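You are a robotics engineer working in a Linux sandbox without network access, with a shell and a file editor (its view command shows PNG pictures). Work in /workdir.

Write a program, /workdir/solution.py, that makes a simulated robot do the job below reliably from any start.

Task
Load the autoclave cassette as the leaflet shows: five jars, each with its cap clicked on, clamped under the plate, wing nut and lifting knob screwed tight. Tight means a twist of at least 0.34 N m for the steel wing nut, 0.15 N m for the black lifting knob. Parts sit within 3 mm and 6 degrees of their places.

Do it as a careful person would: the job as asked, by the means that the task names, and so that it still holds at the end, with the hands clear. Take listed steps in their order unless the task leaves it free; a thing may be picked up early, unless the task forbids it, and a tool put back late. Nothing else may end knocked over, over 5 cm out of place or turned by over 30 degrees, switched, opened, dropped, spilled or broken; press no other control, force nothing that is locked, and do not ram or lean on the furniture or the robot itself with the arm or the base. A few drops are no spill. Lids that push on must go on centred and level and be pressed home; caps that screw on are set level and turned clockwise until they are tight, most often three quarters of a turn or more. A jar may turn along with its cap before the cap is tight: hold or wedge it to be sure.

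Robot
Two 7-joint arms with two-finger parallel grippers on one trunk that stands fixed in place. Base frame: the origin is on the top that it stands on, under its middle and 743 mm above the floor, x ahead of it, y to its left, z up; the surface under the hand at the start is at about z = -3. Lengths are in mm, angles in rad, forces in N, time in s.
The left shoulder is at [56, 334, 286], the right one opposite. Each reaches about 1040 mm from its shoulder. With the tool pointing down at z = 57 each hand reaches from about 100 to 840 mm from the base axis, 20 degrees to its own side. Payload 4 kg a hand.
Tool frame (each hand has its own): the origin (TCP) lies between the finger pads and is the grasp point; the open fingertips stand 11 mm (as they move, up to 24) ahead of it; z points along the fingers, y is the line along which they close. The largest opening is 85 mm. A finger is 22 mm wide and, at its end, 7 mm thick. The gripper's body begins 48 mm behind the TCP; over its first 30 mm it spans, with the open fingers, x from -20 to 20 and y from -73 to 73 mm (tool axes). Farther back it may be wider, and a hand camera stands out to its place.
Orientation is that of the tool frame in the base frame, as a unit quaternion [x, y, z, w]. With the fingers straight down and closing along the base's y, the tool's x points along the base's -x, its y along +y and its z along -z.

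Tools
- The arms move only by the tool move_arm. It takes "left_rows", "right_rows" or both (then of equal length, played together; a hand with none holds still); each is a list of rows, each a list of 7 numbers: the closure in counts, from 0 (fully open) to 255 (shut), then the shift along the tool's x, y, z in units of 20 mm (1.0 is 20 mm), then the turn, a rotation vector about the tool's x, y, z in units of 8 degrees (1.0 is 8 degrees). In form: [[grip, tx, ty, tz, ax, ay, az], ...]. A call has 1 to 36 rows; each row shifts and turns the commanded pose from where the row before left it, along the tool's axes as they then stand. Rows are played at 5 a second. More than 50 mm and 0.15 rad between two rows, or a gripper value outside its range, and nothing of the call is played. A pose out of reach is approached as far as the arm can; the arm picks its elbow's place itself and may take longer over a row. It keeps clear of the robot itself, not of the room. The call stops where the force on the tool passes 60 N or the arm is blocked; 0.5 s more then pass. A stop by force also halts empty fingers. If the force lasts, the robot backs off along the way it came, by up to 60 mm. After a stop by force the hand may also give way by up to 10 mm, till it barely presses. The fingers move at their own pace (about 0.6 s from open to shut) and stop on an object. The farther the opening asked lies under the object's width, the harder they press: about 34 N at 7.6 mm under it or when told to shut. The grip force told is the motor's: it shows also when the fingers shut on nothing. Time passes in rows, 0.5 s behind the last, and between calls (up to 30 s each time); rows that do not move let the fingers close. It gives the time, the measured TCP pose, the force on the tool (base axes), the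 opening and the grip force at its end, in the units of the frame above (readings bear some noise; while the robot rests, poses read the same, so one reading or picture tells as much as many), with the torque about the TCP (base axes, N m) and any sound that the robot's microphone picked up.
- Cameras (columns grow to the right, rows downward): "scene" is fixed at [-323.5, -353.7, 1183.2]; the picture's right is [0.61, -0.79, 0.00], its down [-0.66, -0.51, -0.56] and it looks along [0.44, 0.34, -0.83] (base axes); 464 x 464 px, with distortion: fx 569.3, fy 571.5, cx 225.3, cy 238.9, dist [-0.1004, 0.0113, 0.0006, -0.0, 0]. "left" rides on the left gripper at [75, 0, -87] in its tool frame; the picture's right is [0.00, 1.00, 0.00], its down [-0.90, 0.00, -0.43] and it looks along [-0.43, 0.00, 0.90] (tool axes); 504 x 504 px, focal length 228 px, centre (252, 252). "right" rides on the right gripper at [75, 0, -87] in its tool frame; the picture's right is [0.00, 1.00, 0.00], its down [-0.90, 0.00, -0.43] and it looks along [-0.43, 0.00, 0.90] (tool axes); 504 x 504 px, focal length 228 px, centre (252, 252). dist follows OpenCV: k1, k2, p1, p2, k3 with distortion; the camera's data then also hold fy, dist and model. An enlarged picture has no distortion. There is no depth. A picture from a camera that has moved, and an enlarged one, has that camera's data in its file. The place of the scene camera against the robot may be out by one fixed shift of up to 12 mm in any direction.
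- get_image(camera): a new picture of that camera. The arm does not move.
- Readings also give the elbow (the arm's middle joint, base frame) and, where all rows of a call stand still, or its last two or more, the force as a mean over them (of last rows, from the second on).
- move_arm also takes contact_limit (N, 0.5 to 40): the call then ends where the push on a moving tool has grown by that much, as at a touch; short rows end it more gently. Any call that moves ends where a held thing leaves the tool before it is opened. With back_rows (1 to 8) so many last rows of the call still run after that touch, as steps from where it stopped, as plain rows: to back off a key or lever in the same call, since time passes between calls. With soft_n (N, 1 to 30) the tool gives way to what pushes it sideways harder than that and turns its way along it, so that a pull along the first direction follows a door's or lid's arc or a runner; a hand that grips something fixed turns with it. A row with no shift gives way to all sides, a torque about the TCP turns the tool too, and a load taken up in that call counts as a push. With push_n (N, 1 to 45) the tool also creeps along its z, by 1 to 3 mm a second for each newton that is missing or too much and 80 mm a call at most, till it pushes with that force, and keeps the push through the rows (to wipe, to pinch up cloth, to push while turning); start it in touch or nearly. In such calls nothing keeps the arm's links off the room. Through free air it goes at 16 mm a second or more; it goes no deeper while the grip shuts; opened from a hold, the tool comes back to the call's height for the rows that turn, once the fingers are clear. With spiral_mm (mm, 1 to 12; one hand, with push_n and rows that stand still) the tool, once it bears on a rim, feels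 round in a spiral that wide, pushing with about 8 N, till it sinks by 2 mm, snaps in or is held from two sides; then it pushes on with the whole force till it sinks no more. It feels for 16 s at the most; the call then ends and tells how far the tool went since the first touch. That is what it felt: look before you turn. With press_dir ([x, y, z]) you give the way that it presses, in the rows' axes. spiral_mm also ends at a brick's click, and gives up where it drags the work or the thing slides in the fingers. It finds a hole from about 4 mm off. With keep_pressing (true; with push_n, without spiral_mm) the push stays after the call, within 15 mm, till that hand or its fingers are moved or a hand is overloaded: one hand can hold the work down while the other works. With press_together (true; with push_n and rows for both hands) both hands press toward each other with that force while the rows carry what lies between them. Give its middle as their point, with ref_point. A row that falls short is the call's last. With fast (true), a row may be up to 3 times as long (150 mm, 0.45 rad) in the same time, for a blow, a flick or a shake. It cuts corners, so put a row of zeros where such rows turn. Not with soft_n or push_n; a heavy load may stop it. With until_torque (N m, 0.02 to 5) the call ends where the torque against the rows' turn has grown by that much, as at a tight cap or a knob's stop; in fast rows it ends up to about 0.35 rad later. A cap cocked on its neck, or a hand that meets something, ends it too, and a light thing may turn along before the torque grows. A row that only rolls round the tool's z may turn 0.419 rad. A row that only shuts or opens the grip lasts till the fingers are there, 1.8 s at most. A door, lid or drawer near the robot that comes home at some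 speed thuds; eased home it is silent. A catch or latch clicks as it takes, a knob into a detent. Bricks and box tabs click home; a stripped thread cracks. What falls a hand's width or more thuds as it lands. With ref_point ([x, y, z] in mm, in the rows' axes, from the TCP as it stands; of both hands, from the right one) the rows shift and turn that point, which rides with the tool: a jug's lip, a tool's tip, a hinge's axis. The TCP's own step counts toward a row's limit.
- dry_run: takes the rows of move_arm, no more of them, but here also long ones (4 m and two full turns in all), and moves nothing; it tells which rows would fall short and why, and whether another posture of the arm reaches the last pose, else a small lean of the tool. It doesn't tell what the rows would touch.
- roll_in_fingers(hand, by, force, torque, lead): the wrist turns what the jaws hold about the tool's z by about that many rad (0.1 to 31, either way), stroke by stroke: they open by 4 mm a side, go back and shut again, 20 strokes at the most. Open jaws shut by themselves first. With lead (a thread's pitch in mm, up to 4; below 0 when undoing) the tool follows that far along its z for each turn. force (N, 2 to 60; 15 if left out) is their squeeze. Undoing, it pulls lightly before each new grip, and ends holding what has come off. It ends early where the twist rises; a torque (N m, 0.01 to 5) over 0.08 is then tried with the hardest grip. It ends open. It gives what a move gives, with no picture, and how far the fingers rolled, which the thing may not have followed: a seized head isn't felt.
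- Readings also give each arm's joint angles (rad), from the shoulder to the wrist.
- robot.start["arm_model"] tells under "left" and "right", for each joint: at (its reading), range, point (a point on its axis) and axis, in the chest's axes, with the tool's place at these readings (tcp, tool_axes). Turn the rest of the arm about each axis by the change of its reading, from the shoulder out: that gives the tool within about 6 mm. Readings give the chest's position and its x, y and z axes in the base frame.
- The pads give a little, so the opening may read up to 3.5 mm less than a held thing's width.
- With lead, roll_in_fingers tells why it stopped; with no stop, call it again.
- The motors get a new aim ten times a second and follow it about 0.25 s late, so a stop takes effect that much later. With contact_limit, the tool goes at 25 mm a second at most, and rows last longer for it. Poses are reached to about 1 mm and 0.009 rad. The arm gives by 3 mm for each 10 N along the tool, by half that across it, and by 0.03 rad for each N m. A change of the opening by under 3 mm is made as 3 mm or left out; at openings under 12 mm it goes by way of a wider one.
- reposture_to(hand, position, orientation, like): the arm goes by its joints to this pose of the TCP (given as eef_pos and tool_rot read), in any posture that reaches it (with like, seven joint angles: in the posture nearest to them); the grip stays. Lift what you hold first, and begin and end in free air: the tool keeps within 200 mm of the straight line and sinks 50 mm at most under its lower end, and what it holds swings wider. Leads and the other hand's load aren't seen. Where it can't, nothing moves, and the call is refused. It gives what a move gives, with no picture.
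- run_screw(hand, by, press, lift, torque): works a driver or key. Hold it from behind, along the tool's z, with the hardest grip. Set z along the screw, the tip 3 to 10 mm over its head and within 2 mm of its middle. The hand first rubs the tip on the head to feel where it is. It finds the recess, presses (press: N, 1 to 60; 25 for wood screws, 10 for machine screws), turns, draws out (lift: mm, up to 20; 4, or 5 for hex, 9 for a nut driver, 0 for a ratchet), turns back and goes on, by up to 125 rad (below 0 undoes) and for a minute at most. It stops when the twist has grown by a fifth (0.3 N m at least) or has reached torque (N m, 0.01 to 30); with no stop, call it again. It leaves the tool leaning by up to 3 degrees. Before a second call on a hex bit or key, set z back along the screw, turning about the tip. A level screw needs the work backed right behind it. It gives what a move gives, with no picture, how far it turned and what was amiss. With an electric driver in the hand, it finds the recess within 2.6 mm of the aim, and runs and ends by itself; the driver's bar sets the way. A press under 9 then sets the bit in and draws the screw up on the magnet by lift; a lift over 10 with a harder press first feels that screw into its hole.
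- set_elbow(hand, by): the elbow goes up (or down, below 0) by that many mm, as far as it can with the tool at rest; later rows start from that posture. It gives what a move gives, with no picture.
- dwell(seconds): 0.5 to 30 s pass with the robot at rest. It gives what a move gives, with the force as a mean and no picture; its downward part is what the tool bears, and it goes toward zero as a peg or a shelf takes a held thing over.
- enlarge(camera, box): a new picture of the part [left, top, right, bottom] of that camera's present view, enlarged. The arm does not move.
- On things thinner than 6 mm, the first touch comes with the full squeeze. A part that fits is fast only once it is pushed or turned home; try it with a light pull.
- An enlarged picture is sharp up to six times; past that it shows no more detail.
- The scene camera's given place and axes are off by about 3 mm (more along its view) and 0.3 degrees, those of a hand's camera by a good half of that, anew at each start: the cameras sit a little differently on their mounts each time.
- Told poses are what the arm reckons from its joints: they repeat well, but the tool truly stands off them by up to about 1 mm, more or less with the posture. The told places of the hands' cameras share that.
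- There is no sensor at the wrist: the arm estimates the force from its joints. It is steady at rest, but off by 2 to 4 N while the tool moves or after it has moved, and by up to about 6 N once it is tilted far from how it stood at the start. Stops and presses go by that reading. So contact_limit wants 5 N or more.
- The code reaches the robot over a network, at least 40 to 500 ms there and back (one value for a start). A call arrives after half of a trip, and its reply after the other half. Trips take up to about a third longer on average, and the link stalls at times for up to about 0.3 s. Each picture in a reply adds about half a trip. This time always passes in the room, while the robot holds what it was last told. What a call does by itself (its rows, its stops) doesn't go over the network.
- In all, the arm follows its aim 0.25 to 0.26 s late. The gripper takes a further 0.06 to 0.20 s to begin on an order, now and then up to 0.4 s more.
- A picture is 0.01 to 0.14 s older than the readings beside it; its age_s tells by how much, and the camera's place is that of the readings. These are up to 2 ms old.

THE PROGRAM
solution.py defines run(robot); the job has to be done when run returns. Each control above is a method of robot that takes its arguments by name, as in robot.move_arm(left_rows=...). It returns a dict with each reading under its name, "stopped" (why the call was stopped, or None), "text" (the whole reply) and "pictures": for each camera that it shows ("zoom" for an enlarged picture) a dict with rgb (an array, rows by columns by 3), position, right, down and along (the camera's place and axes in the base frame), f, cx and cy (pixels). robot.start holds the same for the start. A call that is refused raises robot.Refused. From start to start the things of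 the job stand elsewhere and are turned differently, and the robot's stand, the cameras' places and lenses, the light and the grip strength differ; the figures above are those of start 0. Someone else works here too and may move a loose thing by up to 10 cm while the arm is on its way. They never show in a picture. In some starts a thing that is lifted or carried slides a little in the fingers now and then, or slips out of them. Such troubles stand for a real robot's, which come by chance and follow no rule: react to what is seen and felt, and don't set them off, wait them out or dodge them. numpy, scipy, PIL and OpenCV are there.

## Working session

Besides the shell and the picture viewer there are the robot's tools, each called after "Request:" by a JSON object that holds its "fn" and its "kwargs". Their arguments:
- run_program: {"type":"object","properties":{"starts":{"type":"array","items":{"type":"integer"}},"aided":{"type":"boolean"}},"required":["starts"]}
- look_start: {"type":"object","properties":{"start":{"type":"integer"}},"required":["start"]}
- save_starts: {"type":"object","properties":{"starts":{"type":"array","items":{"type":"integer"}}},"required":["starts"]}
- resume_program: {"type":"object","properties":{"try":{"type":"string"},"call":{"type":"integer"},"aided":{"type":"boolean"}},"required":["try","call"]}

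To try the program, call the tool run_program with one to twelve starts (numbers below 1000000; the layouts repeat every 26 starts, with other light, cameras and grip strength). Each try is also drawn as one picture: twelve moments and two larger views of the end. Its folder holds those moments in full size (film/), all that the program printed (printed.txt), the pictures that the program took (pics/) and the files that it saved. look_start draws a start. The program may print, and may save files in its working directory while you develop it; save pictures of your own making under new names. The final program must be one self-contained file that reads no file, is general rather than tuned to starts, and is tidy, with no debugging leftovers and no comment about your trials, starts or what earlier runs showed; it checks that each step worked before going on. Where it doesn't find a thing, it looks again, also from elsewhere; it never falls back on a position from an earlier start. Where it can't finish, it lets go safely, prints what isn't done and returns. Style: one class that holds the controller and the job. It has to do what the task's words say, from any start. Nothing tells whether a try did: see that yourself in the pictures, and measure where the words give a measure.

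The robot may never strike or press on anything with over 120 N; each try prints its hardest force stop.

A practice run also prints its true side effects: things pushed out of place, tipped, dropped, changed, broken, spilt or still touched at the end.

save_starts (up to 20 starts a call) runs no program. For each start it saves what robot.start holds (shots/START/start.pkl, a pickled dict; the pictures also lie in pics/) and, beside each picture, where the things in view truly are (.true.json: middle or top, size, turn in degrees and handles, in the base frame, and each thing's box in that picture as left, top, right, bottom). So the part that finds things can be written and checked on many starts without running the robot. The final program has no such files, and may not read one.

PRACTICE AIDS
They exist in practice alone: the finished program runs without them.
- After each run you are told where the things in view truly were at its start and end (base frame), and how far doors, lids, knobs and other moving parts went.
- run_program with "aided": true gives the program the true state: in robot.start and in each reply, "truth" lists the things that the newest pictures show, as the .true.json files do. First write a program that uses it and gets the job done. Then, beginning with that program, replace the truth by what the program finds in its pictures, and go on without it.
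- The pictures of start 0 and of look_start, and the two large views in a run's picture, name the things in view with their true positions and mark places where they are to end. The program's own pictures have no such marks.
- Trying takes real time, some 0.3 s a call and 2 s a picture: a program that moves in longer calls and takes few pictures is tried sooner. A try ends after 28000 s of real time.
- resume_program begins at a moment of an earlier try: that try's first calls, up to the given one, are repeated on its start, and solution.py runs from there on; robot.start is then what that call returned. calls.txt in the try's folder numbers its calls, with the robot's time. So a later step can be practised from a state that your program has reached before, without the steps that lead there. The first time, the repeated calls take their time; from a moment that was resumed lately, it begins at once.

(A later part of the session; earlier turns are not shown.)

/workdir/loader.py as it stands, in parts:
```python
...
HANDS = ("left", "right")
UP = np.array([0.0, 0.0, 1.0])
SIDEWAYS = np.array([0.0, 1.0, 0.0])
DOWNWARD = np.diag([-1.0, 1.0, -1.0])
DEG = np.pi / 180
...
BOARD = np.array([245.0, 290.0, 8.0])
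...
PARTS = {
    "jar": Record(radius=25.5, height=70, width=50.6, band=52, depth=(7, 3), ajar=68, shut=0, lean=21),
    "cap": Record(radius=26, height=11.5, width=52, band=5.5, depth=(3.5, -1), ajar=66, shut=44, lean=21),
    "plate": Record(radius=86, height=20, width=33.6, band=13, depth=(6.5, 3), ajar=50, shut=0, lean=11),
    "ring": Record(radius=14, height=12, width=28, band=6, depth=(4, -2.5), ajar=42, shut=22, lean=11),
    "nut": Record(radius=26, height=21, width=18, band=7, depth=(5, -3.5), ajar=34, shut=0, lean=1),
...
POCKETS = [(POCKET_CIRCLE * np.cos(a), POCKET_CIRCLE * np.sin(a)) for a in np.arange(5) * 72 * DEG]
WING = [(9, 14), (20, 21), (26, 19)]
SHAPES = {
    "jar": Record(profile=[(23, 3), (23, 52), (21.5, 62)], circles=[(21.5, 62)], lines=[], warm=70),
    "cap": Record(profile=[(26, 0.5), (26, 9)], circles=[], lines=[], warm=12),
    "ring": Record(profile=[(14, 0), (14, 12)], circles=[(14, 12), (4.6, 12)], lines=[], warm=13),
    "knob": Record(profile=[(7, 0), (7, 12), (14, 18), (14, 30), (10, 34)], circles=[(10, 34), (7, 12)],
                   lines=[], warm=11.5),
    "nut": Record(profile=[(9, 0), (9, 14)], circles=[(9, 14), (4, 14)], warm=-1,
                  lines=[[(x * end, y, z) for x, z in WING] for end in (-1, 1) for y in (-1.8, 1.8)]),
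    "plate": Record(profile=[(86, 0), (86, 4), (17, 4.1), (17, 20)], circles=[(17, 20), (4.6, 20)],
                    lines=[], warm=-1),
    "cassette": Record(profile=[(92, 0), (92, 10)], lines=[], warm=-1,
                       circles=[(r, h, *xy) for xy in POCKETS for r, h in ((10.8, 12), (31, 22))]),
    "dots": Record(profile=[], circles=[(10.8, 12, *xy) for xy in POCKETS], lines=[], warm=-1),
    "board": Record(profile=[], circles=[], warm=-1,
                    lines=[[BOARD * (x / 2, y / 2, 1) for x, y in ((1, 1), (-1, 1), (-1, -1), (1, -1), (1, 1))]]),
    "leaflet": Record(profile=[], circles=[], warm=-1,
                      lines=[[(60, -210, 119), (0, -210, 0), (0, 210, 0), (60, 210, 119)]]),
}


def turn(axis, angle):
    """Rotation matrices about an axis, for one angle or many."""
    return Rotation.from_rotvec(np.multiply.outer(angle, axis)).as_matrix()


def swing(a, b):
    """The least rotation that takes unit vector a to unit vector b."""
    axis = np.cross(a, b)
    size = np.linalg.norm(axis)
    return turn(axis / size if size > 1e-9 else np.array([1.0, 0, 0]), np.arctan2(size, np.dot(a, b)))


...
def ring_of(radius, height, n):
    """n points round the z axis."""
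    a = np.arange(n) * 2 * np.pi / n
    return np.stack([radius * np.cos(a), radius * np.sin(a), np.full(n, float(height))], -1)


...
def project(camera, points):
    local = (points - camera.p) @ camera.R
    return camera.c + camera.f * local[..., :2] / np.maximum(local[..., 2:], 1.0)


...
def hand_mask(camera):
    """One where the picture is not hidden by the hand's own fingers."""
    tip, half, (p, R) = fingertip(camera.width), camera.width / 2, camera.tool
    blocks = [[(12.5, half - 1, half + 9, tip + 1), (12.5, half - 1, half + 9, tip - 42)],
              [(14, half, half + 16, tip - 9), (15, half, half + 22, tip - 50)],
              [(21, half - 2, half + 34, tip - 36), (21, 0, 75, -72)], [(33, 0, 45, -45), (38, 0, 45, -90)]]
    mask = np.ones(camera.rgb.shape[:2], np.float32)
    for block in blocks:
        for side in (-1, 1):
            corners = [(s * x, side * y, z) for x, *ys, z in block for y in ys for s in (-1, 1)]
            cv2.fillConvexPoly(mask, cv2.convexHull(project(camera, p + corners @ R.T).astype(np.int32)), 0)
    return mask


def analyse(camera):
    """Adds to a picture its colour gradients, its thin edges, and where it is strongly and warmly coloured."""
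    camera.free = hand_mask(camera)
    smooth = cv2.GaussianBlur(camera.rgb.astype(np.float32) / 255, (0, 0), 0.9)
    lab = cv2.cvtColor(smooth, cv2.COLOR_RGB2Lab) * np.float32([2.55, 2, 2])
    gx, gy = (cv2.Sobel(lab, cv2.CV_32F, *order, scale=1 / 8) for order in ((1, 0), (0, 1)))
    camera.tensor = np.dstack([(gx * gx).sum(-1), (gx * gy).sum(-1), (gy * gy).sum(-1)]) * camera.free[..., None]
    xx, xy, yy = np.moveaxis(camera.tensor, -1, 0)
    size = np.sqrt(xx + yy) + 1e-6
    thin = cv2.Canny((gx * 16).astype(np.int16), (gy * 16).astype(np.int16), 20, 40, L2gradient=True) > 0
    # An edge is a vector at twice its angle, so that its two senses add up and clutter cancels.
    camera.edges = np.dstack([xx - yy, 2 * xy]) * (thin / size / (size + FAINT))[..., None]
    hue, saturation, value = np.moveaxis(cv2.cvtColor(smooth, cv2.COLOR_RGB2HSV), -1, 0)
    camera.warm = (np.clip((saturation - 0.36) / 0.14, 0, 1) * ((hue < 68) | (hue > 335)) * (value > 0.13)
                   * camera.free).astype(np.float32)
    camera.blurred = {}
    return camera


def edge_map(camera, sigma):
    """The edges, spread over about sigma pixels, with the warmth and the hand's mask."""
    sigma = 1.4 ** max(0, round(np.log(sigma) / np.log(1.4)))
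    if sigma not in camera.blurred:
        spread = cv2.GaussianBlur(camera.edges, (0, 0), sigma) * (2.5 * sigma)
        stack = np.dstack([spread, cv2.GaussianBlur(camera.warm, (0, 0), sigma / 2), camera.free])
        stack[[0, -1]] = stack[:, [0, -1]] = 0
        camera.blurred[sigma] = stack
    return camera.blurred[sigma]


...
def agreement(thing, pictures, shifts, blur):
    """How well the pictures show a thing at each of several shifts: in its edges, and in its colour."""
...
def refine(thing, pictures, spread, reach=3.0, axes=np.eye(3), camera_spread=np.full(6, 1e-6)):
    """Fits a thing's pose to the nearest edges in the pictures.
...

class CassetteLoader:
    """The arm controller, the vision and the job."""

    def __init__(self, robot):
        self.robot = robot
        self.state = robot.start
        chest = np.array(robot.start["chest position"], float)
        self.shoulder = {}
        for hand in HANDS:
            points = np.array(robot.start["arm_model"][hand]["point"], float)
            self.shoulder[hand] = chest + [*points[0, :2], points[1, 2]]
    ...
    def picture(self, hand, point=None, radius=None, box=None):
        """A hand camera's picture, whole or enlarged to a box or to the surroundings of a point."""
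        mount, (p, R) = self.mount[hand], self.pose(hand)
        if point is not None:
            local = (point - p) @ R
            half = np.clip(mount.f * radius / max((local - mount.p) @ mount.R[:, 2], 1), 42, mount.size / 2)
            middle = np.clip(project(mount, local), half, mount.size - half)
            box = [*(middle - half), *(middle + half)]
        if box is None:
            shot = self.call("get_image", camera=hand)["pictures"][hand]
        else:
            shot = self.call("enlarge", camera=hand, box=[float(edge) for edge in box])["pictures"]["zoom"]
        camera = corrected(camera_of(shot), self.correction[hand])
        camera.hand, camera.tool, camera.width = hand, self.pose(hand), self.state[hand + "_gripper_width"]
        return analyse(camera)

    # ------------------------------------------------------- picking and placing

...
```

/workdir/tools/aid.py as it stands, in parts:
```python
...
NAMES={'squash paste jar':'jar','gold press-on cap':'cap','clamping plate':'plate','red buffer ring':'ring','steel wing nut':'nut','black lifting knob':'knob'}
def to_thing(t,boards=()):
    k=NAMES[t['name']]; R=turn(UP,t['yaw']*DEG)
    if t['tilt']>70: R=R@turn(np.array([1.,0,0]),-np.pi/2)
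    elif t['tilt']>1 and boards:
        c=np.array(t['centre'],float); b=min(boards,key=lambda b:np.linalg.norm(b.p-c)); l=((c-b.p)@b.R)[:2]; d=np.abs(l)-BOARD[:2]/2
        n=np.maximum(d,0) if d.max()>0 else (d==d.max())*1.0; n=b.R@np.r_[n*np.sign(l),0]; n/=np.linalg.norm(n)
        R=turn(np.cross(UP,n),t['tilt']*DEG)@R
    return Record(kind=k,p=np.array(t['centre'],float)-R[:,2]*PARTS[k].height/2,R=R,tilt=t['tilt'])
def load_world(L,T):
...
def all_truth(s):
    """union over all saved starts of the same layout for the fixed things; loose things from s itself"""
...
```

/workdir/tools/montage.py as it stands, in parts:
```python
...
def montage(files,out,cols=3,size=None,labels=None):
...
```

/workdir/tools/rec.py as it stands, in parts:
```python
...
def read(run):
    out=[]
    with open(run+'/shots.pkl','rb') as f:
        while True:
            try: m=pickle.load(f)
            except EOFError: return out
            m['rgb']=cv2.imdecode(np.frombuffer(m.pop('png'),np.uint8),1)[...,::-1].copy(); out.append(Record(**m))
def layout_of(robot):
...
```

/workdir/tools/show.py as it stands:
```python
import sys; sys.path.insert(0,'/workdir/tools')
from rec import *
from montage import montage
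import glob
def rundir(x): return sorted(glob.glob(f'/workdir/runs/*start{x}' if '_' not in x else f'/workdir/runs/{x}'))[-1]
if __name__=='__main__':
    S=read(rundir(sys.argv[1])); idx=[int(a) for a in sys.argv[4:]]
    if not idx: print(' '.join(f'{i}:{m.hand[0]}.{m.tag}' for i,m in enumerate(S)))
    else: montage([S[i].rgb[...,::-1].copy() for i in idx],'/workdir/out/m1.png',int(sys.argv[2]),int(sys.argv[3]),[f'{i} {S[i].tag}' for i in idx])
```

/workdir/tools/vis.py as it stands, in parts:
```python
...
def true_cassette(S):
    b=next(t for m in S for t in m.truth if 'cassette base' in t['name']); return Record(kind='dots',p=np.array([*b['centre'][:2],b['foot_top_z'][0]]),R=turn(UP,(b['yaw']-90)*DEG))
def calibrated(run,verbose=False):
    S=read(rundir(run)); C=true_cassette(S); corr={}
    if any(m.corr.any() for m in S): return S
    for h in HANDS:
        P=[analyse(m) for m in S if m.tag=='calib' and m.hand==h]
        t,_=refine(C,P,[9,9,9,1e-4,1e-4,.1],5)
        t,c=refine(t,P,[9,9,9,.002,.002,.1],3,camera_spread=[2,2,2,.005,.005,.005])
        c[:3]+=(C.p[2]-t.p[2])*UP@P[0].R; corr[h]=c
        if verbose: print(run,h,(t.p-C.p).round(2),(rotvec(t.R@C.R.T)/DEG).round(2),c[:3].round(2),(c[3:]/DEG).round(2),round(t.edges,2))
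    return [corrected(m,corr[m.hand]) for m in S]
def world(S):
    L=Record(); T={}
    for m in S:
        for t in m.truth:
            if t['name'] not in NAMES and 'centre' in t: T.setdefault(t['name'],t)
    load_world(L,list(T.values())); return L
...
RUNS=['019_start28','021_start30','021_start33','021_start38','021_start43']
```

View /workdir/out/m1.png

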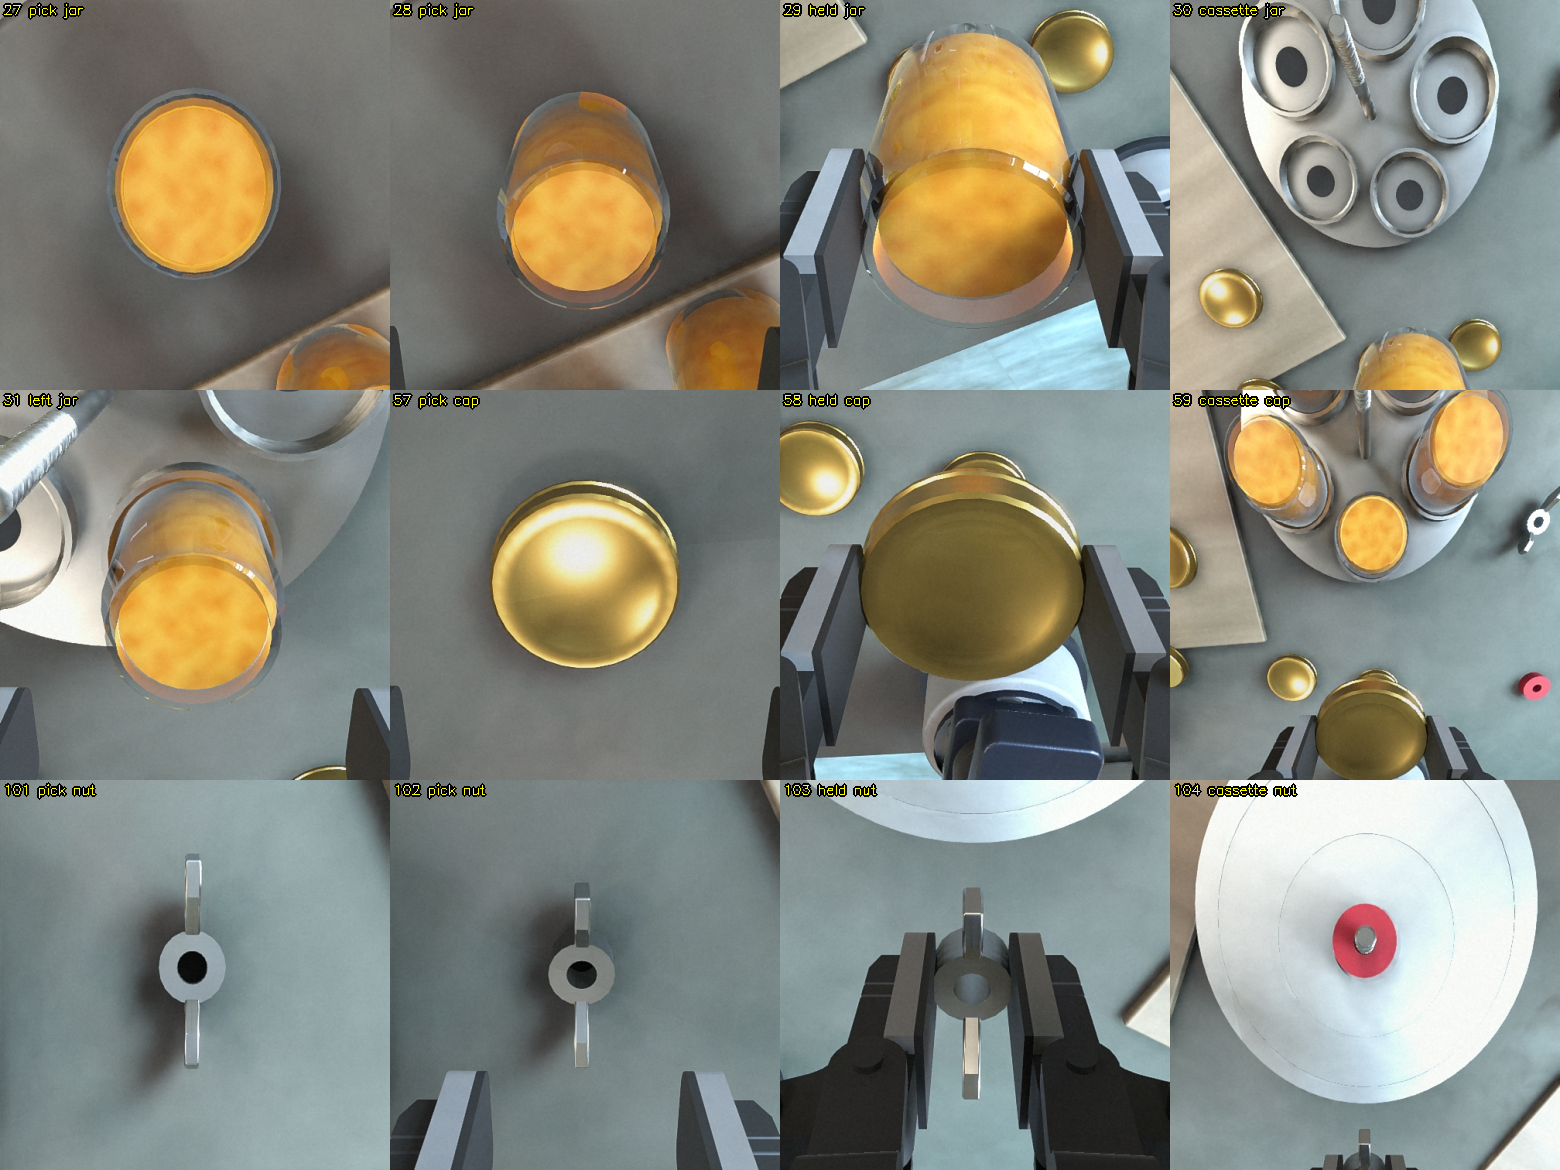

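```bash
cd /workdir && cat > tools/t_shape.py <<'EOF'
from vis import *
def pairs(S,tag):
    out=[]
    for i,m in enumerate(S[:-1]):
        if m.tag==tag and S[i+1].tag==tag and (i==0 or S[i-1].tag!=tag): out.append((i,[m,S[i+1]]))
    return out
def truth_of(m,kind,p,boards=()):
    c=[to_thing(t,boards) for t in m.truth if NAMES.get(t['name'])==kind]
    return min(c,key=lambda t:np.linalg.norm(t.p+t.R[:,2]*PARTS[kind].height/2-p),default=None)
if __name__=='__main__':
  for run in RUNS[:3]:
    S=calibrated(run)
    for kind,h0,rs in (('jar',60,np.arange(18.5,22,.25)),('nut',13,np.arange(8,10,.25)),('nut',13,np.arange(3.5,5,.25))):
        for i,P in pairs(S,'pick '+kind)[:3]:
            P=[analyse(m) for m in P]; t=truth_of(P[1],kind,P[1].point)
            if t.tilt>1: continue
            res=[]
            for r in rs:
                SHAPES['c']=Record(profile=[],circles=[(r,h0)],lines=[],warm=-1)
                f,_=refine(Record(kind='c',p=t.p,R=t.R),P,[3,3,3,1e-4,1e-4,1e-4],2)
                res.append((round(float(agreement(f,P,np.zeros((1,3)),.15)[0][0]),2),r,(f.p-t.p+h0*UP).round(1)))
            print(run,i,kind,sorted(res,key=lambda x:-x[0])[:2])
EOF
cd tools && python3 t_shape.py
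```

```text
019_start28 24 jar [(0.76, np.float64(19.75), array([ 0.3,  0.9, 62.8])), (0.7, np.float64(19.5), array([ 0.4,  0.8, 63.4]))]
019_start28 29 jar [(0.78, np.float64(19.75), array([-0.3, -0.1, 62.8])), (0.71, np.float64(20.25), array([-0.4,  0.3, 61.3]))]
019_start28 34 jar [(0.81, np.float64(19.75), array([-0.5,  0.6, 62.7])), (0.74, np.float64(19.5), array([-0.3,  0.6, 63.4]))]
021_start30 27 jar [(0.68, np.float64(20.75), array([ 0. , -1.1, 59.9])), (0.65, np.float64(20.25), array([-0.1, -0.6, 61.4]))]
021_start30 32 jar [(0.68, np.float64(20.75), array([ 0. , -0.6, 60.1])), (0.64, np.float64(19.75), array([-0. , -0.1, 63. ]))]
021_start30 37 jar [(0.75, np.float64(19.75), array([-0. , -0.2, 62.7])), (0.73, np.float64(19.5), array([ 0.2, -0.2, 63.5]))]
021_start30 101 nut [(0.67, np.float64(9.0), array([-0.3,  0.1, 12.3])), (0.5, np.float64(9.25), array([-0.4,  0.1, 11.9]))]
021_start30 101 nut [(0.78, np.float64(4.0), array([-0.3,  0. , 12.6])), (0.58, np.float64(3.75), array([-0.2,  0. , 12.7]))]
021_start33 27 jar [(0.76, np.float64(19.5), array([ 0.8,  0.6, 63.8])), (0.72, np.float64(19.75), array([ 0.7,  0.7, 63.1]))]
021_start33 32 jar [(0.73, np.float64(19.75), array([-0. ,  0.6, 62.8])), (0.7, np.float64(20.0), array([-0.1,  0.7, 62. ]))]
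021_start33 37 jar [(0.73, np.float64(19.75), array([-0.4,  0.5, 62.8])), (0.72, np.float64(19.5), array([-0.2,  0.5, 63.6]))]
021_start33 137 nut [(0.51, np.float64(9.0), array([ 0.8,  0.4, 11.9])), (0.49, np.float64(9.25), array([ 0.7,  0.4, 11.6]))]
021_start33 137 nut [(0.92, np.float64(4.0), array([ 0.8,  0.4, 11.8])), (0.75, np.float64(3.75), array([ 0.8,  0.4, 11.9]))]
```

```bash
cd /workdir/tools && cat > /tmp/t.py <<'EOF'
import sys; sys.path.insert(0,'/workdir/tools')
from t_shape import *
S=calibrated('021_start30'); A,B=S[101],S[102]; t=truth_of(B,'nut',B.point); t.p=t.p+[-.3,0,0]
print(A.rgb.shape,[x for x in B.truth if 'nut' in x['name']])
def ray(m,u,v):
    k=len(m.rgb)/390; d=np.r_[(np.array([u,v])*k-m.c)/m.f,1]@m.R.T; return (m.p-t.p)@t.R,d@t.R
def tri(a,b):
    (p,d),(q,e)=a,b; s=np.linalg.lstsq(np.c_[d,-e],q-p,rcond=None)[0]; return ((p+s[0]*d+q+s[1]*e)/2).round(1)
for va,vb in ((854,883),(860,897),(897,930),(935,947),(1000,1000),(1065,1067),(1068,1067),(1065,1040)):
    print(va,vb,tri(ray(A,193,va-780),ray(B,582-390,vb-780)))
print((A.p-t.p)@t.R,(B.p-t.p)@t.R)
ims=[]
for run in RUNS:
    S=read(rundir(run))
    for m in S:
        if m.tag=='survey' and m.box:
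            for x in m.truth:
                if 'nut' in x['name']:
                    c=np.array(x['centre'],float); u,v=project(m,c).astype(int); d=m.p-c; el=np.degrees(np.arctan2(d[2],np.hypot(*d[:2])))
                    if 40<u<len(m.rgb)-40 and 40<v<len(m.rgb)-40: ims.append((el,m.rgb[v-40:v+40,u-40:u+40,::-1].copy()))
ims.sort(key=lambda a:a[0]); montage([a[1] for a in ims[:24]],'/workdir/out/m1.png',8,190,['%.0f'%a[0] for a in ims[:24]])
EOF
python3 /tmp/t.py
```

```text
(504, 504, 3) [{'name': 'steel wing nut', 'centre': [310.0, -74.0, 3.0], 'size': [52.0, 18.0, 21.0], 'yaw': 164.0, 'tilt': 0, 'foot_top_z': [-7.0, 14.0]}]
854 883 [-25.8   0.2  14.4]
860 897 [-23.9   0.2  20.2]
897 930 [-15.9   0.2  21.7]
935 947 [-7.8  0.2 12.1]
1000 1000 [ 8.2  0.1 11.1]
1065 1067 [24.2  0.  20.3]
1068 1067 [25.3  0.  18.5]
1065 1040 [27.2  0.2 -0.9]
[ -2.48571742  -0.6224719  211.93664826] [-73.45341248  -0.88020398 186.44542701]
```

View /workdir/out/m1.png

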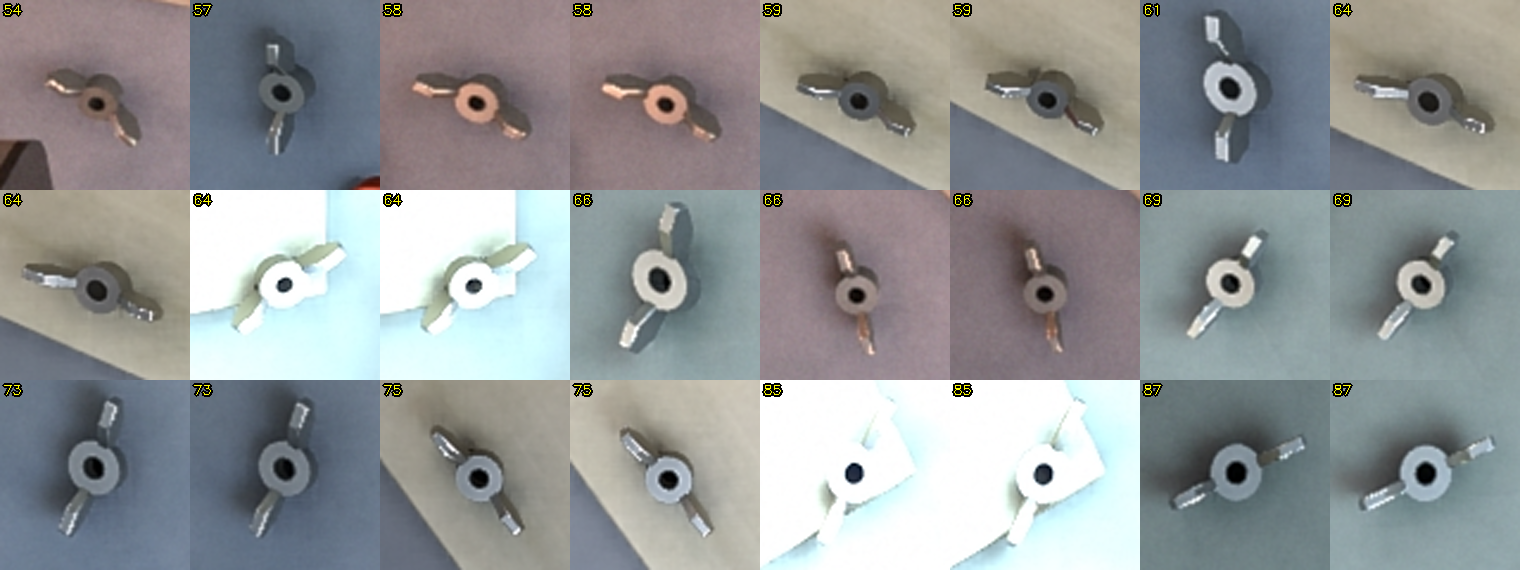

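```bash
cd /workdir/tools && cat > /tmp/t.py <<'EOF'
import sys; sys.path.insert(0,'/workdir/tools')
from t_shape import *
ims=[];lab=[]
for run in RUNS+['020_start28']:
    S=read(rundir(run))
    for i,m in enumerate(S):
        if m.tag.startswith('pick'):
            t=truth_of(m,m.tag[5:],m.point)
            if t and t.tilt>8 and (t.kind!='knob' or t.tilt>120): ims.append(m.rgb[...,::-1].copy()); lab.append(f'{run[-2:]}:{i} {t.tilt}')
print(lab)
montage(ims[:32],'/workdir/out/m1.png',8,195,lab[:32])
EOF
python3 /tmp/t.py
```

```text
['30:76 12', '30:77 12', '30:82 13', '30:83 13', '33:65 91', '33:66 91', '33:69 180', '33:74 180', '33:75 180', '33:78 90', '33:83 90', '33:84 90', '33:87 90', '33:88 90', '33:96 9', '33:97 9', '33:149 180', '33:154 180', '33:155 180', '33:160 180', '33:161 180', '33:164 180', '33:165 180', '43:62 11', '43:63 11', '43:67 15', '43:68 15', '43:73 13', '43:74 13', '43:86 180', '43:87 180', '43:90 169', '43:91 169', '43:94 168', '43:95 168', '43:100 168', '43:101 168', '28:52 180', '28:57 180', '28:58 180']
```

View /workdir/out/m1.png

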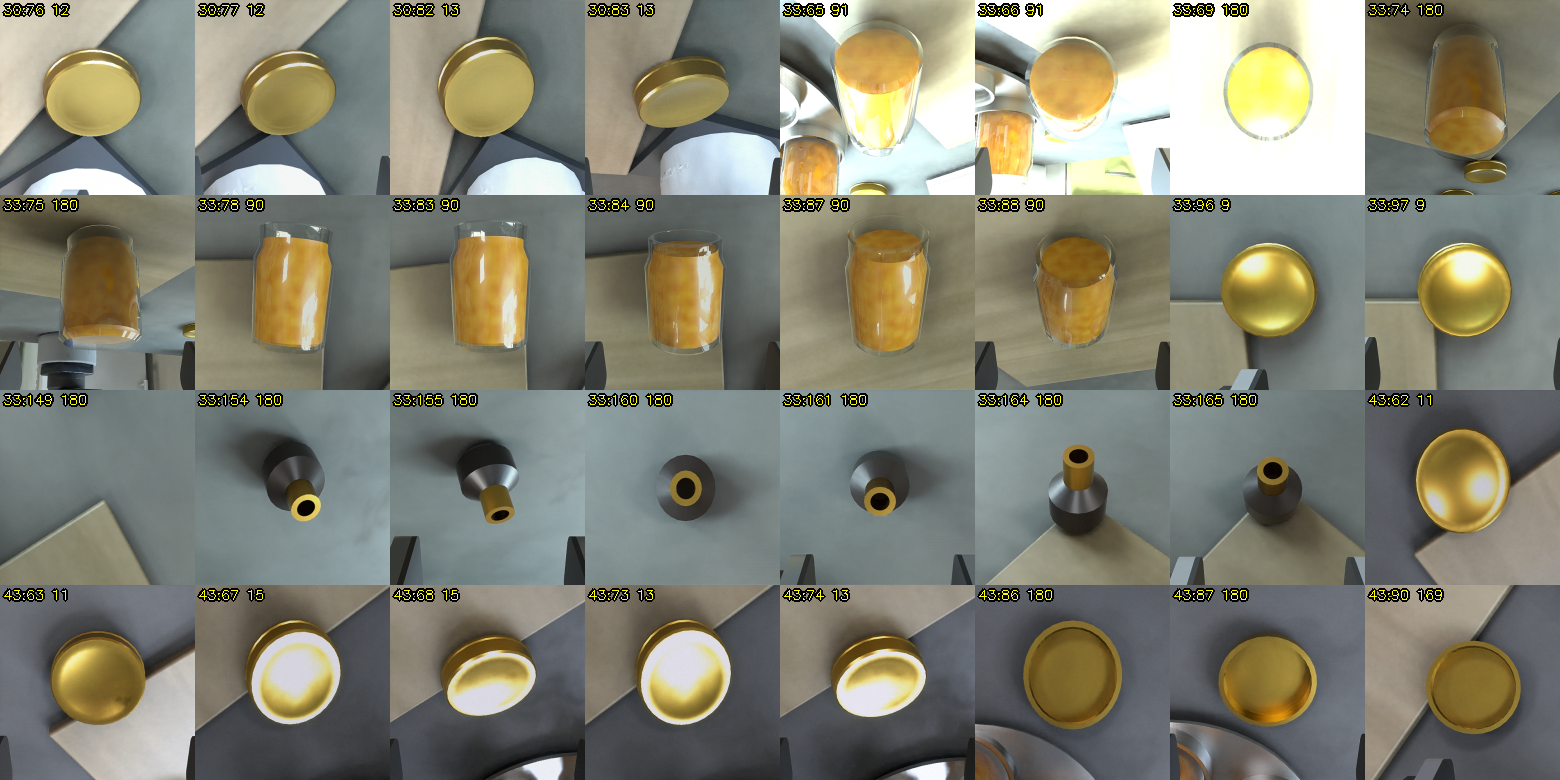

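```bash
cd /workdir && python3 - <<'EOF'
s=open('loader.py').read()
s=s.replace('WING = [(9, 14), (20, 21), (26, 19)]','WING = [(9, 13), (16, 21), (24, 20.5), (26, 14.5)]')
s=s.replace('Record(profile=[(23, 3), (23, 52), (21.5, 62)], circles=[(21.5, 62)]','Record(profile=[(22.8, 4), (22.8, 53), (19.8, 60), (19.8, 62.7)], circles=[(19.8, 62.7)]')
s=s.replace('Record(profile=[(9, 0), (9, 14)], circles=[(9, 14), (4, 14)]','Record(profile=[(9, 0), (9, 12)], circles=[(9, 12), (4, 12)]')
open('loader.py','w').write(s)
EOF
cd tools && cat > /tmp/t.py <<'EOF'
import sys; sys.path.insert(0,'/workdir/tools')
from t_shape import *
import matplotlib; matplotlib.use('Agg'); import matplotlib.pyplot as plt
def evid(t,m,rs,hs,centre=(0,0)):
    ring=ring_of(1,0,48); pts=ring[None,None]*rs[None,:,None,None]+hs[:,None,None,None]*UP+np.r_[centre,0]
    W=t.p+pts@t.R.T; px=project(m,W); tg=project(m,W+.1*np.cross(UP,ring)@t.R.T)-px; n=tg[...,::-1]*[1,-1]; n/=np.linalg.norm(n,axis=-1,keepdims=True)
    seen=cv2.remap(edge_map(m,1.),np.float32(px.reshape(-1,48,2)),None,cv2.INTER_LINEAR).reshape(len(hs),len(rs),48,4)
    return (seen[...,0]*(n[...,0]**2-n[...,1]**2)+seen[...,1]*2*n[...,0]*n[...,1]).mean(-1)
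G={'jar':(np.arange(17,28,.1),np.arange(-3,74,.5)),'cap':(np.arange(19,29,.1),np.arange(-4,16,.25)),'capU':(np.arange(19,29,.1),np.arange(-4,16,.25)),'ring':(np.arange(2,17,.1),np.arange(-4,16,.25)),'knob':(np.arange(2,17,.1),np.arange(-4,38,.25)),'plate':(np.arange(2,20,.1),np.arange(-4,24,.25)),'plate2':(np.arange(70,90,.1),np.arange(-6,10,.25)),'cass':(np.arange(8,35,.15),np.arange(0,32,.25)),'cass2':(np.arange(84,98,.15),np.arange(-5,20,.25)),'rod':(np.arange(1,8,.1),np.arange(130,150,.25))}
E={k:[] for k in G}
for run in RUNS:
    S=calibrated(run); L=world(S)
    for kind in ('jar','cap','ring','knob','plate'):
        for i,P in pairs(S,'pick '+kind):
            P=[analyse(Record(**vars(m))) for m in P]; t=truth_of(P[1],kind,P[1].point,L.boards)
            if t is None or 20<t.tilt<160: continue
            f,_=refine(t,P,[2,2,.3 if t.tilt%180<1 else 2]+[1e-4 if t.tilt%180<1 else .1]*3,2)
            for k in {'plate':['plate','plate2'],'cap':['capU' if t.tilt>90 else 'cap']}.get(kind,[kind]): E[k]+=[evid(f,m,*G[k]) for m in P]
    if run[-2:]!='38':
      for h in HANDS:
        P=[analyse(Record(**vars(m))) for m in S if m.tag=='calib' and m.hand==h]; f,_=refine(true_cassette(S),P,[9,9,1e-3,1e-4,1e-4,.1],3)
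        for m in P: E['cass']+=[evid(f,m,*G['cass'],c) for c in POCKETS]; E['cass2']+=[evid(f,m,*G['cass2'])]; E['rod']+=[evid(f,m,*G['rod'])]
fig,ax=plt.subplots(2,5,figsize=(19,10))
for a,(k,(rs,hs)) in zip(ax.ravel(),G.items()):
    a.imshow(np.mean(E[k],0),origin='lower',extent=(rs[0],rs[-1],hs[0],hs[-1]),aspect='auto'); a.set_title('%s %d max %.2f'%(k,len(E[k]),np.mean(E[k],0).max())); a.grid(alpha=.3)
plt.tight_layout(); plt.savefig('/workdir/out/m1.png',dpi=80)
EOF
time python3 /tmp/t.py
```

```text
Traceback (most recent call last):
  File "/tmp/t.py", line 3, in <module>
    import matplotlib; matplotlib.use('Agg'); import matplotlib.pyplot as plt
    ^^^^^^^^^^^^^^^^^
ModuleNotFoundError: No module named 'matplotlib'

real	0m0.443s
user	0m0.612s
sys	0m0.020s
```

View /workdir/out/m1.png

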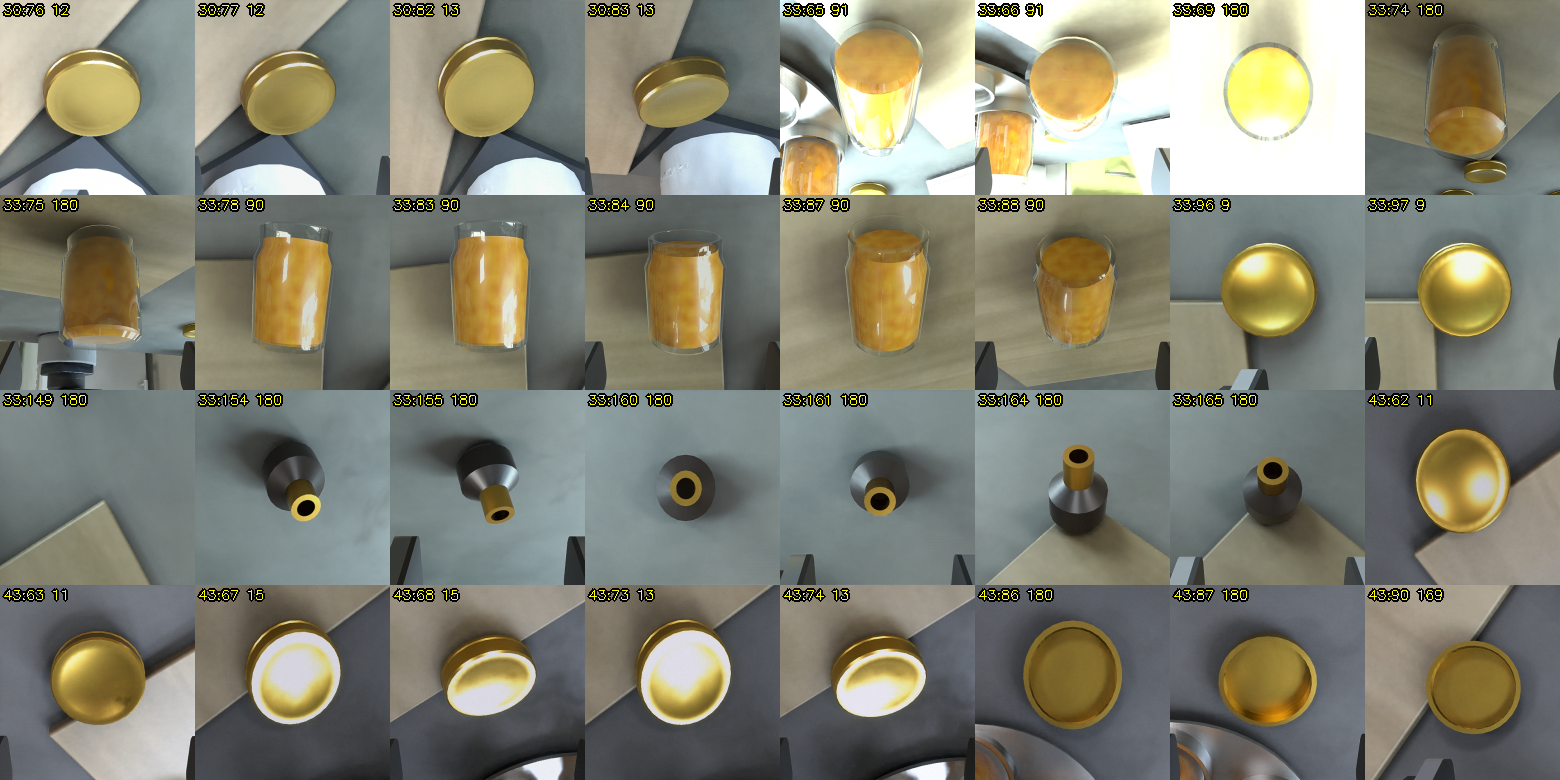

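```bash
cd /workdir/tools && python3 - <<'EOF'
s=open('/tmp/t.py').read()
s=s.replace("import matplotlib; matplotlib.use('Agg'); import matplotlib.pyplot as plt\n","from scipy.ndimage import maximum_filter\n")
s=s[:s.index('fig,ax')]+'''
for k,(rs,hs) in G.items():
    M=np.mean(E[k],0); j,i=np.nonzero((M==maximum_filter(M,(13,9)))&(M>.1)); o=np.argsort(-M[j,i])[:9]
    print(k,len(E[k]),' '.join('(%.1f,%.1f):%.2f'%(rs[i[n]],hs[j[n]],M[j[n],i[n]]) for n in o))
'''
open('t_evid.py','w').write(s)
EOF
time python3 t_evid.py
```

```text
jar 60 (19.7,69.5):0.63 (19.7,63.0):0.57 (21.6,66.0):0.53 (22.4,68.5):0.52 (22.6,57.0):0.47 (25.5,52.0):0.40 (24.4,61.0):0.32 (25.4,37.0):0.32 (26.1,19.5):0.29
cap 58 (25.4,10.0):0.64 (24.4,11.8):0.58 (26.4,2.5):0.51 (26.1,5.2):0.50 (20.5,10.8):0.22 (21.0,14.2):0.19 (21.9,-1.8):0.19 (21.5,1.5):0.18 (21.2,4.0):0.18
capU 8 
ring 4 (4.7,11.8):0.75 (14.1,11.5):0.66 (4.6,0.0):0.32 (14.3,1.2):0.29
knob 10 (13.9,30.0):0.35 (10.0,34.0):0.25 (14.5,20.0):0.19 (14.5,22.5):0.19 (9.8,37.8):0.15 (10.4,26.8):0.12
plate 4 (4.4,19.5):0.89 (16.2,19.0):0.38 (4.5,3.5):0.32 (15.7,2.8):0.18 (19.4,4.2):0.14 (19.5,9.2):0.14 (18.7,20.2):0.13 (18.8,-4.0):0.12 (19.7,16.0):0.12
plate2 4 (86.3,3.2):0.63 (87.3,7.2):0.21 (86.0,9.8):0.20 (75.6,2.2):0.19
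cass 160 (10.9,12.0):0.89 (28.1,23.5):0.72 (30.5,23.8):0.62 (26.2,12.5):0.60 (31.0,15.2):0.39 (28.9,4.5):0.34 (24.5,8.5):0.29 (22.7,21.0):0.22 (16.4,31.0):0.12
cass2 32 (92.0,12.0):0.71 (86.1,11.5):0.13 (93.8,14.2):0.12 (86.7,1.5):0.12 (84.0,7.8):0.11
rod 32 (3.0,142.0):0.50 (4.0,130.0):0.12
real	0m47.562s
user	0m44.772s
sys	0m2.694s
```

```bash
cd /workdir/tools && python3 - <<'EOF'
from aid import *
for s in [0,27]+list(range(2,26)):
    T=all_truth(s); L=Record(leaflet=None); load_world(L,T)
    if L.leaflet is None: print(s,'no leaflet'); F=L.boards[0].R
    else: F=L.leaflet.R
    yaw=lambda R: round(np.degrees(np.arctan2(R[1,0],R[0,0])))
    print(s,'C',L.cassette.p[:2],'room',yaw(F),'leaf',L.leaflet and ((L.leaflet.p-L.cassette.p)@F)[:2].round(),[(yaw(b.R)-yaw(F),((b.p-L.cassette.p)@F)[:2].round().tolist()) for b in sorted(L.boards,key=lambda b:-b.p[1])],[t['size'] for t in T if 'board' in t['name']][:2] if s<3 else '', 'base',((-L.cassette.p)@F)[:2].round())
print({t['name'] for s in range(2,26) for t in all_truth(s)})
EOF
```

```text
0 no leaflet
0 C [328.   1.] room -10 leaf None [(0, [26.0, 286.0])] [[245.0, 290.0, 8.0]] base [-323.  -58.]
27 C [373. -81.] room -12 leaf [165. 303.] [(3, [-23.0, 273.0])]  base [-382.    2.]
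2 C [354.  22.] room 2 leaf [182. 330.] [(0, [-7.0, -236.0])] [[245.0, 290.0, 8.0]] base [-355.  -10.]
3 C [301.  88.] room 2 leaf [216. 306.] [(-2, [13.0, -242.0])]  base [-304.  -77.]
4 C [334.  74.] room 13 leaf [200. 269.] []  base [-342.    3.]
5 C [362.  70.] room 1 leaf [200. 315.] []  base [-363.  -64.]
6 no leaflet
6 C [319. -17.] room 1 leaf None [(0, [9.0, -269.0])]  base [-319.   23.]
7 C [372. -52.] room 10 leaf [188. 286.] []  base [-357.  116.]
8 C [367.  79.] room 4 leaf [200. 297.] [(4, [-4.0, 255.0])]  base [-372.  -53.]
9 C [289. -32.] room 1 leaf [195. 299.] []  base [-288.   37.]
10 C [331.   5.] room -1 leaf [194. 296.] [(0, [-1.0, 263.0])]  base [-331.  -11.]
11 C [383. -16.] room 1 leaf [133. 318.] []  base [-383.   23.]
12 C [359. 136.] room 6 leaf [177. 267.] []  base [-371.  -98.]
13 C [363.   8.] room 12 leaf [198. 317.] []  base [-357.   68.]
14 C [401. -30.] room 11 leaf [177. 293.] [(0, [-16.0, 259.0])]  base [-388.  106.]
15 no leaflet
15 C [367. -53.] room 13 leaf None [(0, [-12.0, -255.0])]  base [-346.  134.]
16 C [364. -36.] room 2 leaf [209. 268.] []  base [-363.   49.]
17 C [336.  83.] room -9 leaf [177. 289.] [(4, [4.0, 296.0]), (1, [10.0, -258.0])]  base [-319. -135.]
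18 C [337. -26.] room -5 leaf [203. 260.] []  base [-338.   -3.]
19 C [308. -82.] room 0 leaf [220. 311.] [(-3, [32.0, 267.0])]  base [-308.   82.]
20 C [ 316. -130.] room -7 leaf [202. 276.] [(5, [13.0, -301.0])]  base [-329.   91.]
21 C [359. 100.] room 7 leaf [172. 269.] []  base [-369.  -56.]
22 no leaflet
22 C [323.  91.] room -4 leaf None [(0, [25.0, 257.0])]  base [-316. -113.]
23 no leaflet
23 C [359. -61.] room -3 leaf None [(0, [10.0, -257.0])]  base [-362.   42.]
24 C [359.  38.] room -12 leaf [169. 309.] []  base [-343. -112.]
25 C [276. -26.] room 2 leaf [225. 274.] []  base [-275.   36.]
{'yellow t-shirt', 'gold press-on cap', 'black lifting knob', 'red buffer ring', 'paste jar board', 'cassette leaflet', 'squash paste jar', 'clamping plate', 'steel cassette base', 'steel wing nut', 'cassette parts board'}
```

```bash
cd /workdir && python3 - <<'EOF'
s=open('loader.py').read()
a=s.index('SHAPES = {'); b=s.index('def turn(')
s=s[:a]+'''SHAPES = {
    "jar": Record(profile=[(22.8, 4), (22.8, 55), (19.75, 62.8)], circles=[(19.75, 62.8), (19.8, 70)],
                  lines=[], warm=65),
    "cap": Record(profile=[(26.2, 0.5), (26, 8.5), (24.4, 11.6)], circles=[(24.4, 11.6), (22.7, 0.4)],
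                  lines=[], warm=12),
    "ring": Record(profile=[(14, 0), (14, 11.8)], circles=[(r, h) for r in (4.7, 14) for h in (0, 11.8)],
                   lines=[], warm=13),
    "knob": Record(profile=[(7, 0), (7, 12), (14, 18), (14, 30), (10, 34)], lines=[], warm=11.5,
                   circles=[(10, 34), (7, 12), (7, 0), (4, 0)]),
    "nut": Record(profile=[(9, 0), (9, 12)], circles=[(r, h) for r in (4, 9) for h in (0, 12)], warm=-1,
                  lines=[[(x * end, y, z) for x, z in WING] for end in (-1, 1) for y in (-1.9, 1.9)]),
    "plate": Record(profile=[], circles=[(86.2, 3.3), (16.4, 19.5), (4.45, 19.7)], lines=[], warm=-1),
    "cassette": Record(profile=[], lines=[], warm=-1,
                       circles=[(92, 12)] + [(r, h, *xy) for xy in POCKETS for r, h in ((10.85, 12), (28, 23.8))]),
    "dots": Record(profile=[], circles=[(10.85, 12, *xy) for xy in POCKETS], lines=[], warm=-1),
    "board": Record(profile=[], circles=[], warm=-1,
                    lines=[[BOARD * (x / 2, y / 2, 1) for x, y in ((1, 1), (-1, 1), (-1, -1), (1, -1), (1, 1))]]),
    "leaflet": Record(profile=[], circles=[], warm=-1,
                      lines=[[(60, -210, 119), (0, -210, 0), (0, 210, 0), (60, 210, 119)]]),
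}


'''+s[b:]
s=s.replace('SIDEWAYS = np.array([0.0, 1.0, 0.0])','AHEAD = np.array([1.0, 0.0, 0.0])\nSIDEWAYS = np.array([0.0, 1.0, 0.0])')
s=s.replace('np.array([1.0, 0, 0]), np.arctan2','AHEAD, np.arctan2')
s=s.replace('mask = np.ones(camera.rgb.shape[:2], np.float32)','mask = np.ones(camera.rgb.shape[:2], np.uint8)')
s=s.replace('''    camera.free = hand_mask(camera)
    smooth''','''    smooth''')
s=s.replace('''        return analyse(camera)

    # ---''','''        camera.free = hand_mask(camera)
        return camera

    # ---''')
s=s.replace('''def edge_map(camera''','''def details(pictures, point, radius, count=3):
    """The analysed surroundings of a point, in the sharpest picture from each of the nearest places."""
    chosen = {}
    for camera in sorted(pictures, key=lambda c: np.linalg.norm(c.p - point) ** 2 / c.f):
        pixel, size = project(camera, point), len(camera.rgb)
        half = 1.25 * radius * camera.f / max((point - camera.p) @ camera.R[:, 2], 1)
        inside = min(*pixel, *(size - pixel)) > min(0.4 * half, 30)
        if inside and len(chosen) < count and not any(np.allclose(camera.p, place, atol=10) for place in chosen):
            (left, top), (right, bottom) = np.clip([pixel - half, pixel + half], 0, size).astype(int)
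            crop = {name: getattr(camera, name)[top:bottom, left:right] for name in ("rgb", "free")}
            if camera.free[int(pixel[1]), int(pixel[0])]:
                chosen[tuple(camera.p)] = analyse(Record(**{**vars(camera), **crop, "c": camera.c - (left, top)}))
    return list(chosen.values())


def clutter(pictures, points):
    """How much the pictures show at level points that is warmly coloured or has edges in all directions."""
    total, weight = 0.0, 1e-3
    for picture in pictures:
        camera = analyse(Record(**vars(picture)))
        height = camera.p[2] - points[0, 0, 2]
        sigma = 8 * camera.f / height
        layers = cv2.GaussianBlur(np.dstack([camera.edges, np.linalg.norm(camera.edges, axis=-1), camera.warm]),
                                  (0, 0), sigma)
        busy = (layers[..., 2] - np.linalg.norm(layers[..., :2], axis=-1)) * sigma + 0.6 * layers[..., 3]
        seen = cv2.remap(np.dstack([busy, camera.free]).astype(np.float32), np.float32(project(camera, points)),
                         None, cv2.INTER_LINEAR)
        trust = seen[..., 1] * (height / np.linalg.norm(points - camera.p, axis=-1)) ** 6
        total, weight = total + trust * np.sqrt(np.abs(seen[..., 0])), weight + trust
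    return (total / (weight + 0.05)) ** 2


def edge_map(camera''')
s=s.replace('''

class CassetteLoader:''','''

def middle_of(thing):
    return thing.p + thing.R[:, 2] * PARTS[thing.kind].height / 2


def attitudes(kind, point):
    """The ways in which a part can rest over a point of the ground: upright, upside down or lying."""
    part = PARTS[kind]
    upright = turn(UP, np.arange(0, 180 if kind == "nut" else 1, 15) * DEG)
    ways = [(R, part.height / 2) for R in upright]
    if kind not in ("ring", "plate"):
        ways += [(R @ DOWNWARD, part.height / 2) for R in upright]
    if kind not in ("cap", "plate"):
        ways += [(R @ turn(AHEAD, np.pi / 2), part.width / 2) for R in turn(UP, np.arange(0, 360, 22.5) * DEG)]
    return [Record(kind=kind, p=point + height * UP - R[:, 2] * part.height / 2, R=R) for R, height in ways]


def scan(guesses, pictures, reach, blur):
    """Each guess moved to its best place on a level grid, best first."""
    steps = np.arange(-reach, reach + 1, 1.3 * blur)
    shifts = np.stack(np.meshgrid(steps, steps, [0]), -1).reshape(-1, 3)
    found = []
    for guess in guesses:
        scores = np.hstack([np.dot((1, 0.5), agreement(guess, pictures, batch, blur))
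                            for batch in np.array_split(shifts, len(shifts) // 2000 + 1)])
        found.append(Record(kind=guess.kind, p=guess.p + shifts[scores.argmax()], R=guess.R, score=scores.max()))
    return sorted(found, key=lambda thing: -thing.score)


class CassetteLoader:''')
open('loader.py','w').write(s)
s=open('tools/aid.py').read()
s=s.replace("    if t['tilt']>70: R=R@","    if t['tilt']>130: R=R@DOWNWARD\n    elif t['tilt']>70: R=R@")
open('tools/aid.py','w').write(s)
s=open('tools/rec.py').read()
s=s.replace("out.append(Record(**m))","out.append(Record(**m)); out[-1].free=hand_mask(out[-1])")
open('tools/rec.py','w').write(s)
s=open('tools/vis.py').read()
s=s.replace("P=[analyse(m) for m in S","P=[analyse(Record(**vars(m))) for m in S")
open('tools/vis.py','w').write(s)
EOF
cd tools && cat > /tmp/t.py <<'EOF'
import sys; sys.path.insert(0,'/workdir/tools')
from t_shape import *
ims=[]
for run in RUNS+['018_start27']:
    S=read(rundir(run)); P=[m for m in S if m.tag=='survey']; L=world(S); t0=time.time()
    G=np.stack(np.meshgrid(np.arange(680,-60,-4.),np.arange(680,-680,-4.),[L.table+12],indexing='ij'),-1)[:,:,0]
    M=clutter(P,G); im=cv2.applyColorMap(np.uint8(np.clip(M*300,0,255)),cv2.COLORMAP_JET); im=cv2.resize(im,None,fx=2,fy=2)
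    T={tuple(t['centre']):t for m in P for t in m.truth if t['name'] in NAMES}
    for c,t in T.items(): cv2.putText(im,NAMES[t['name']][0],(int((680-c[1])/2)+10,int((680-c[0])/2)),0,.5,(255,255,255))
    ims.append(im); print(run,len(P),time.time()-t0)
cv2.imwrite('/workdir/out/m1.png',np.vstack([np.hstack(ims[i:i+2]) for i in (0,2,4)]))
EOF
python3 /tmp/t.py
```

```text
019_start28 16 0.9453401565551758
021_start30 19 1.0601532459259033
021_start33 19 1.0577912330627441
021_start38 19 1.0771336555480957
021_start43 19 1.0199358463287354
018_start27 16 0.8450424671173096
```

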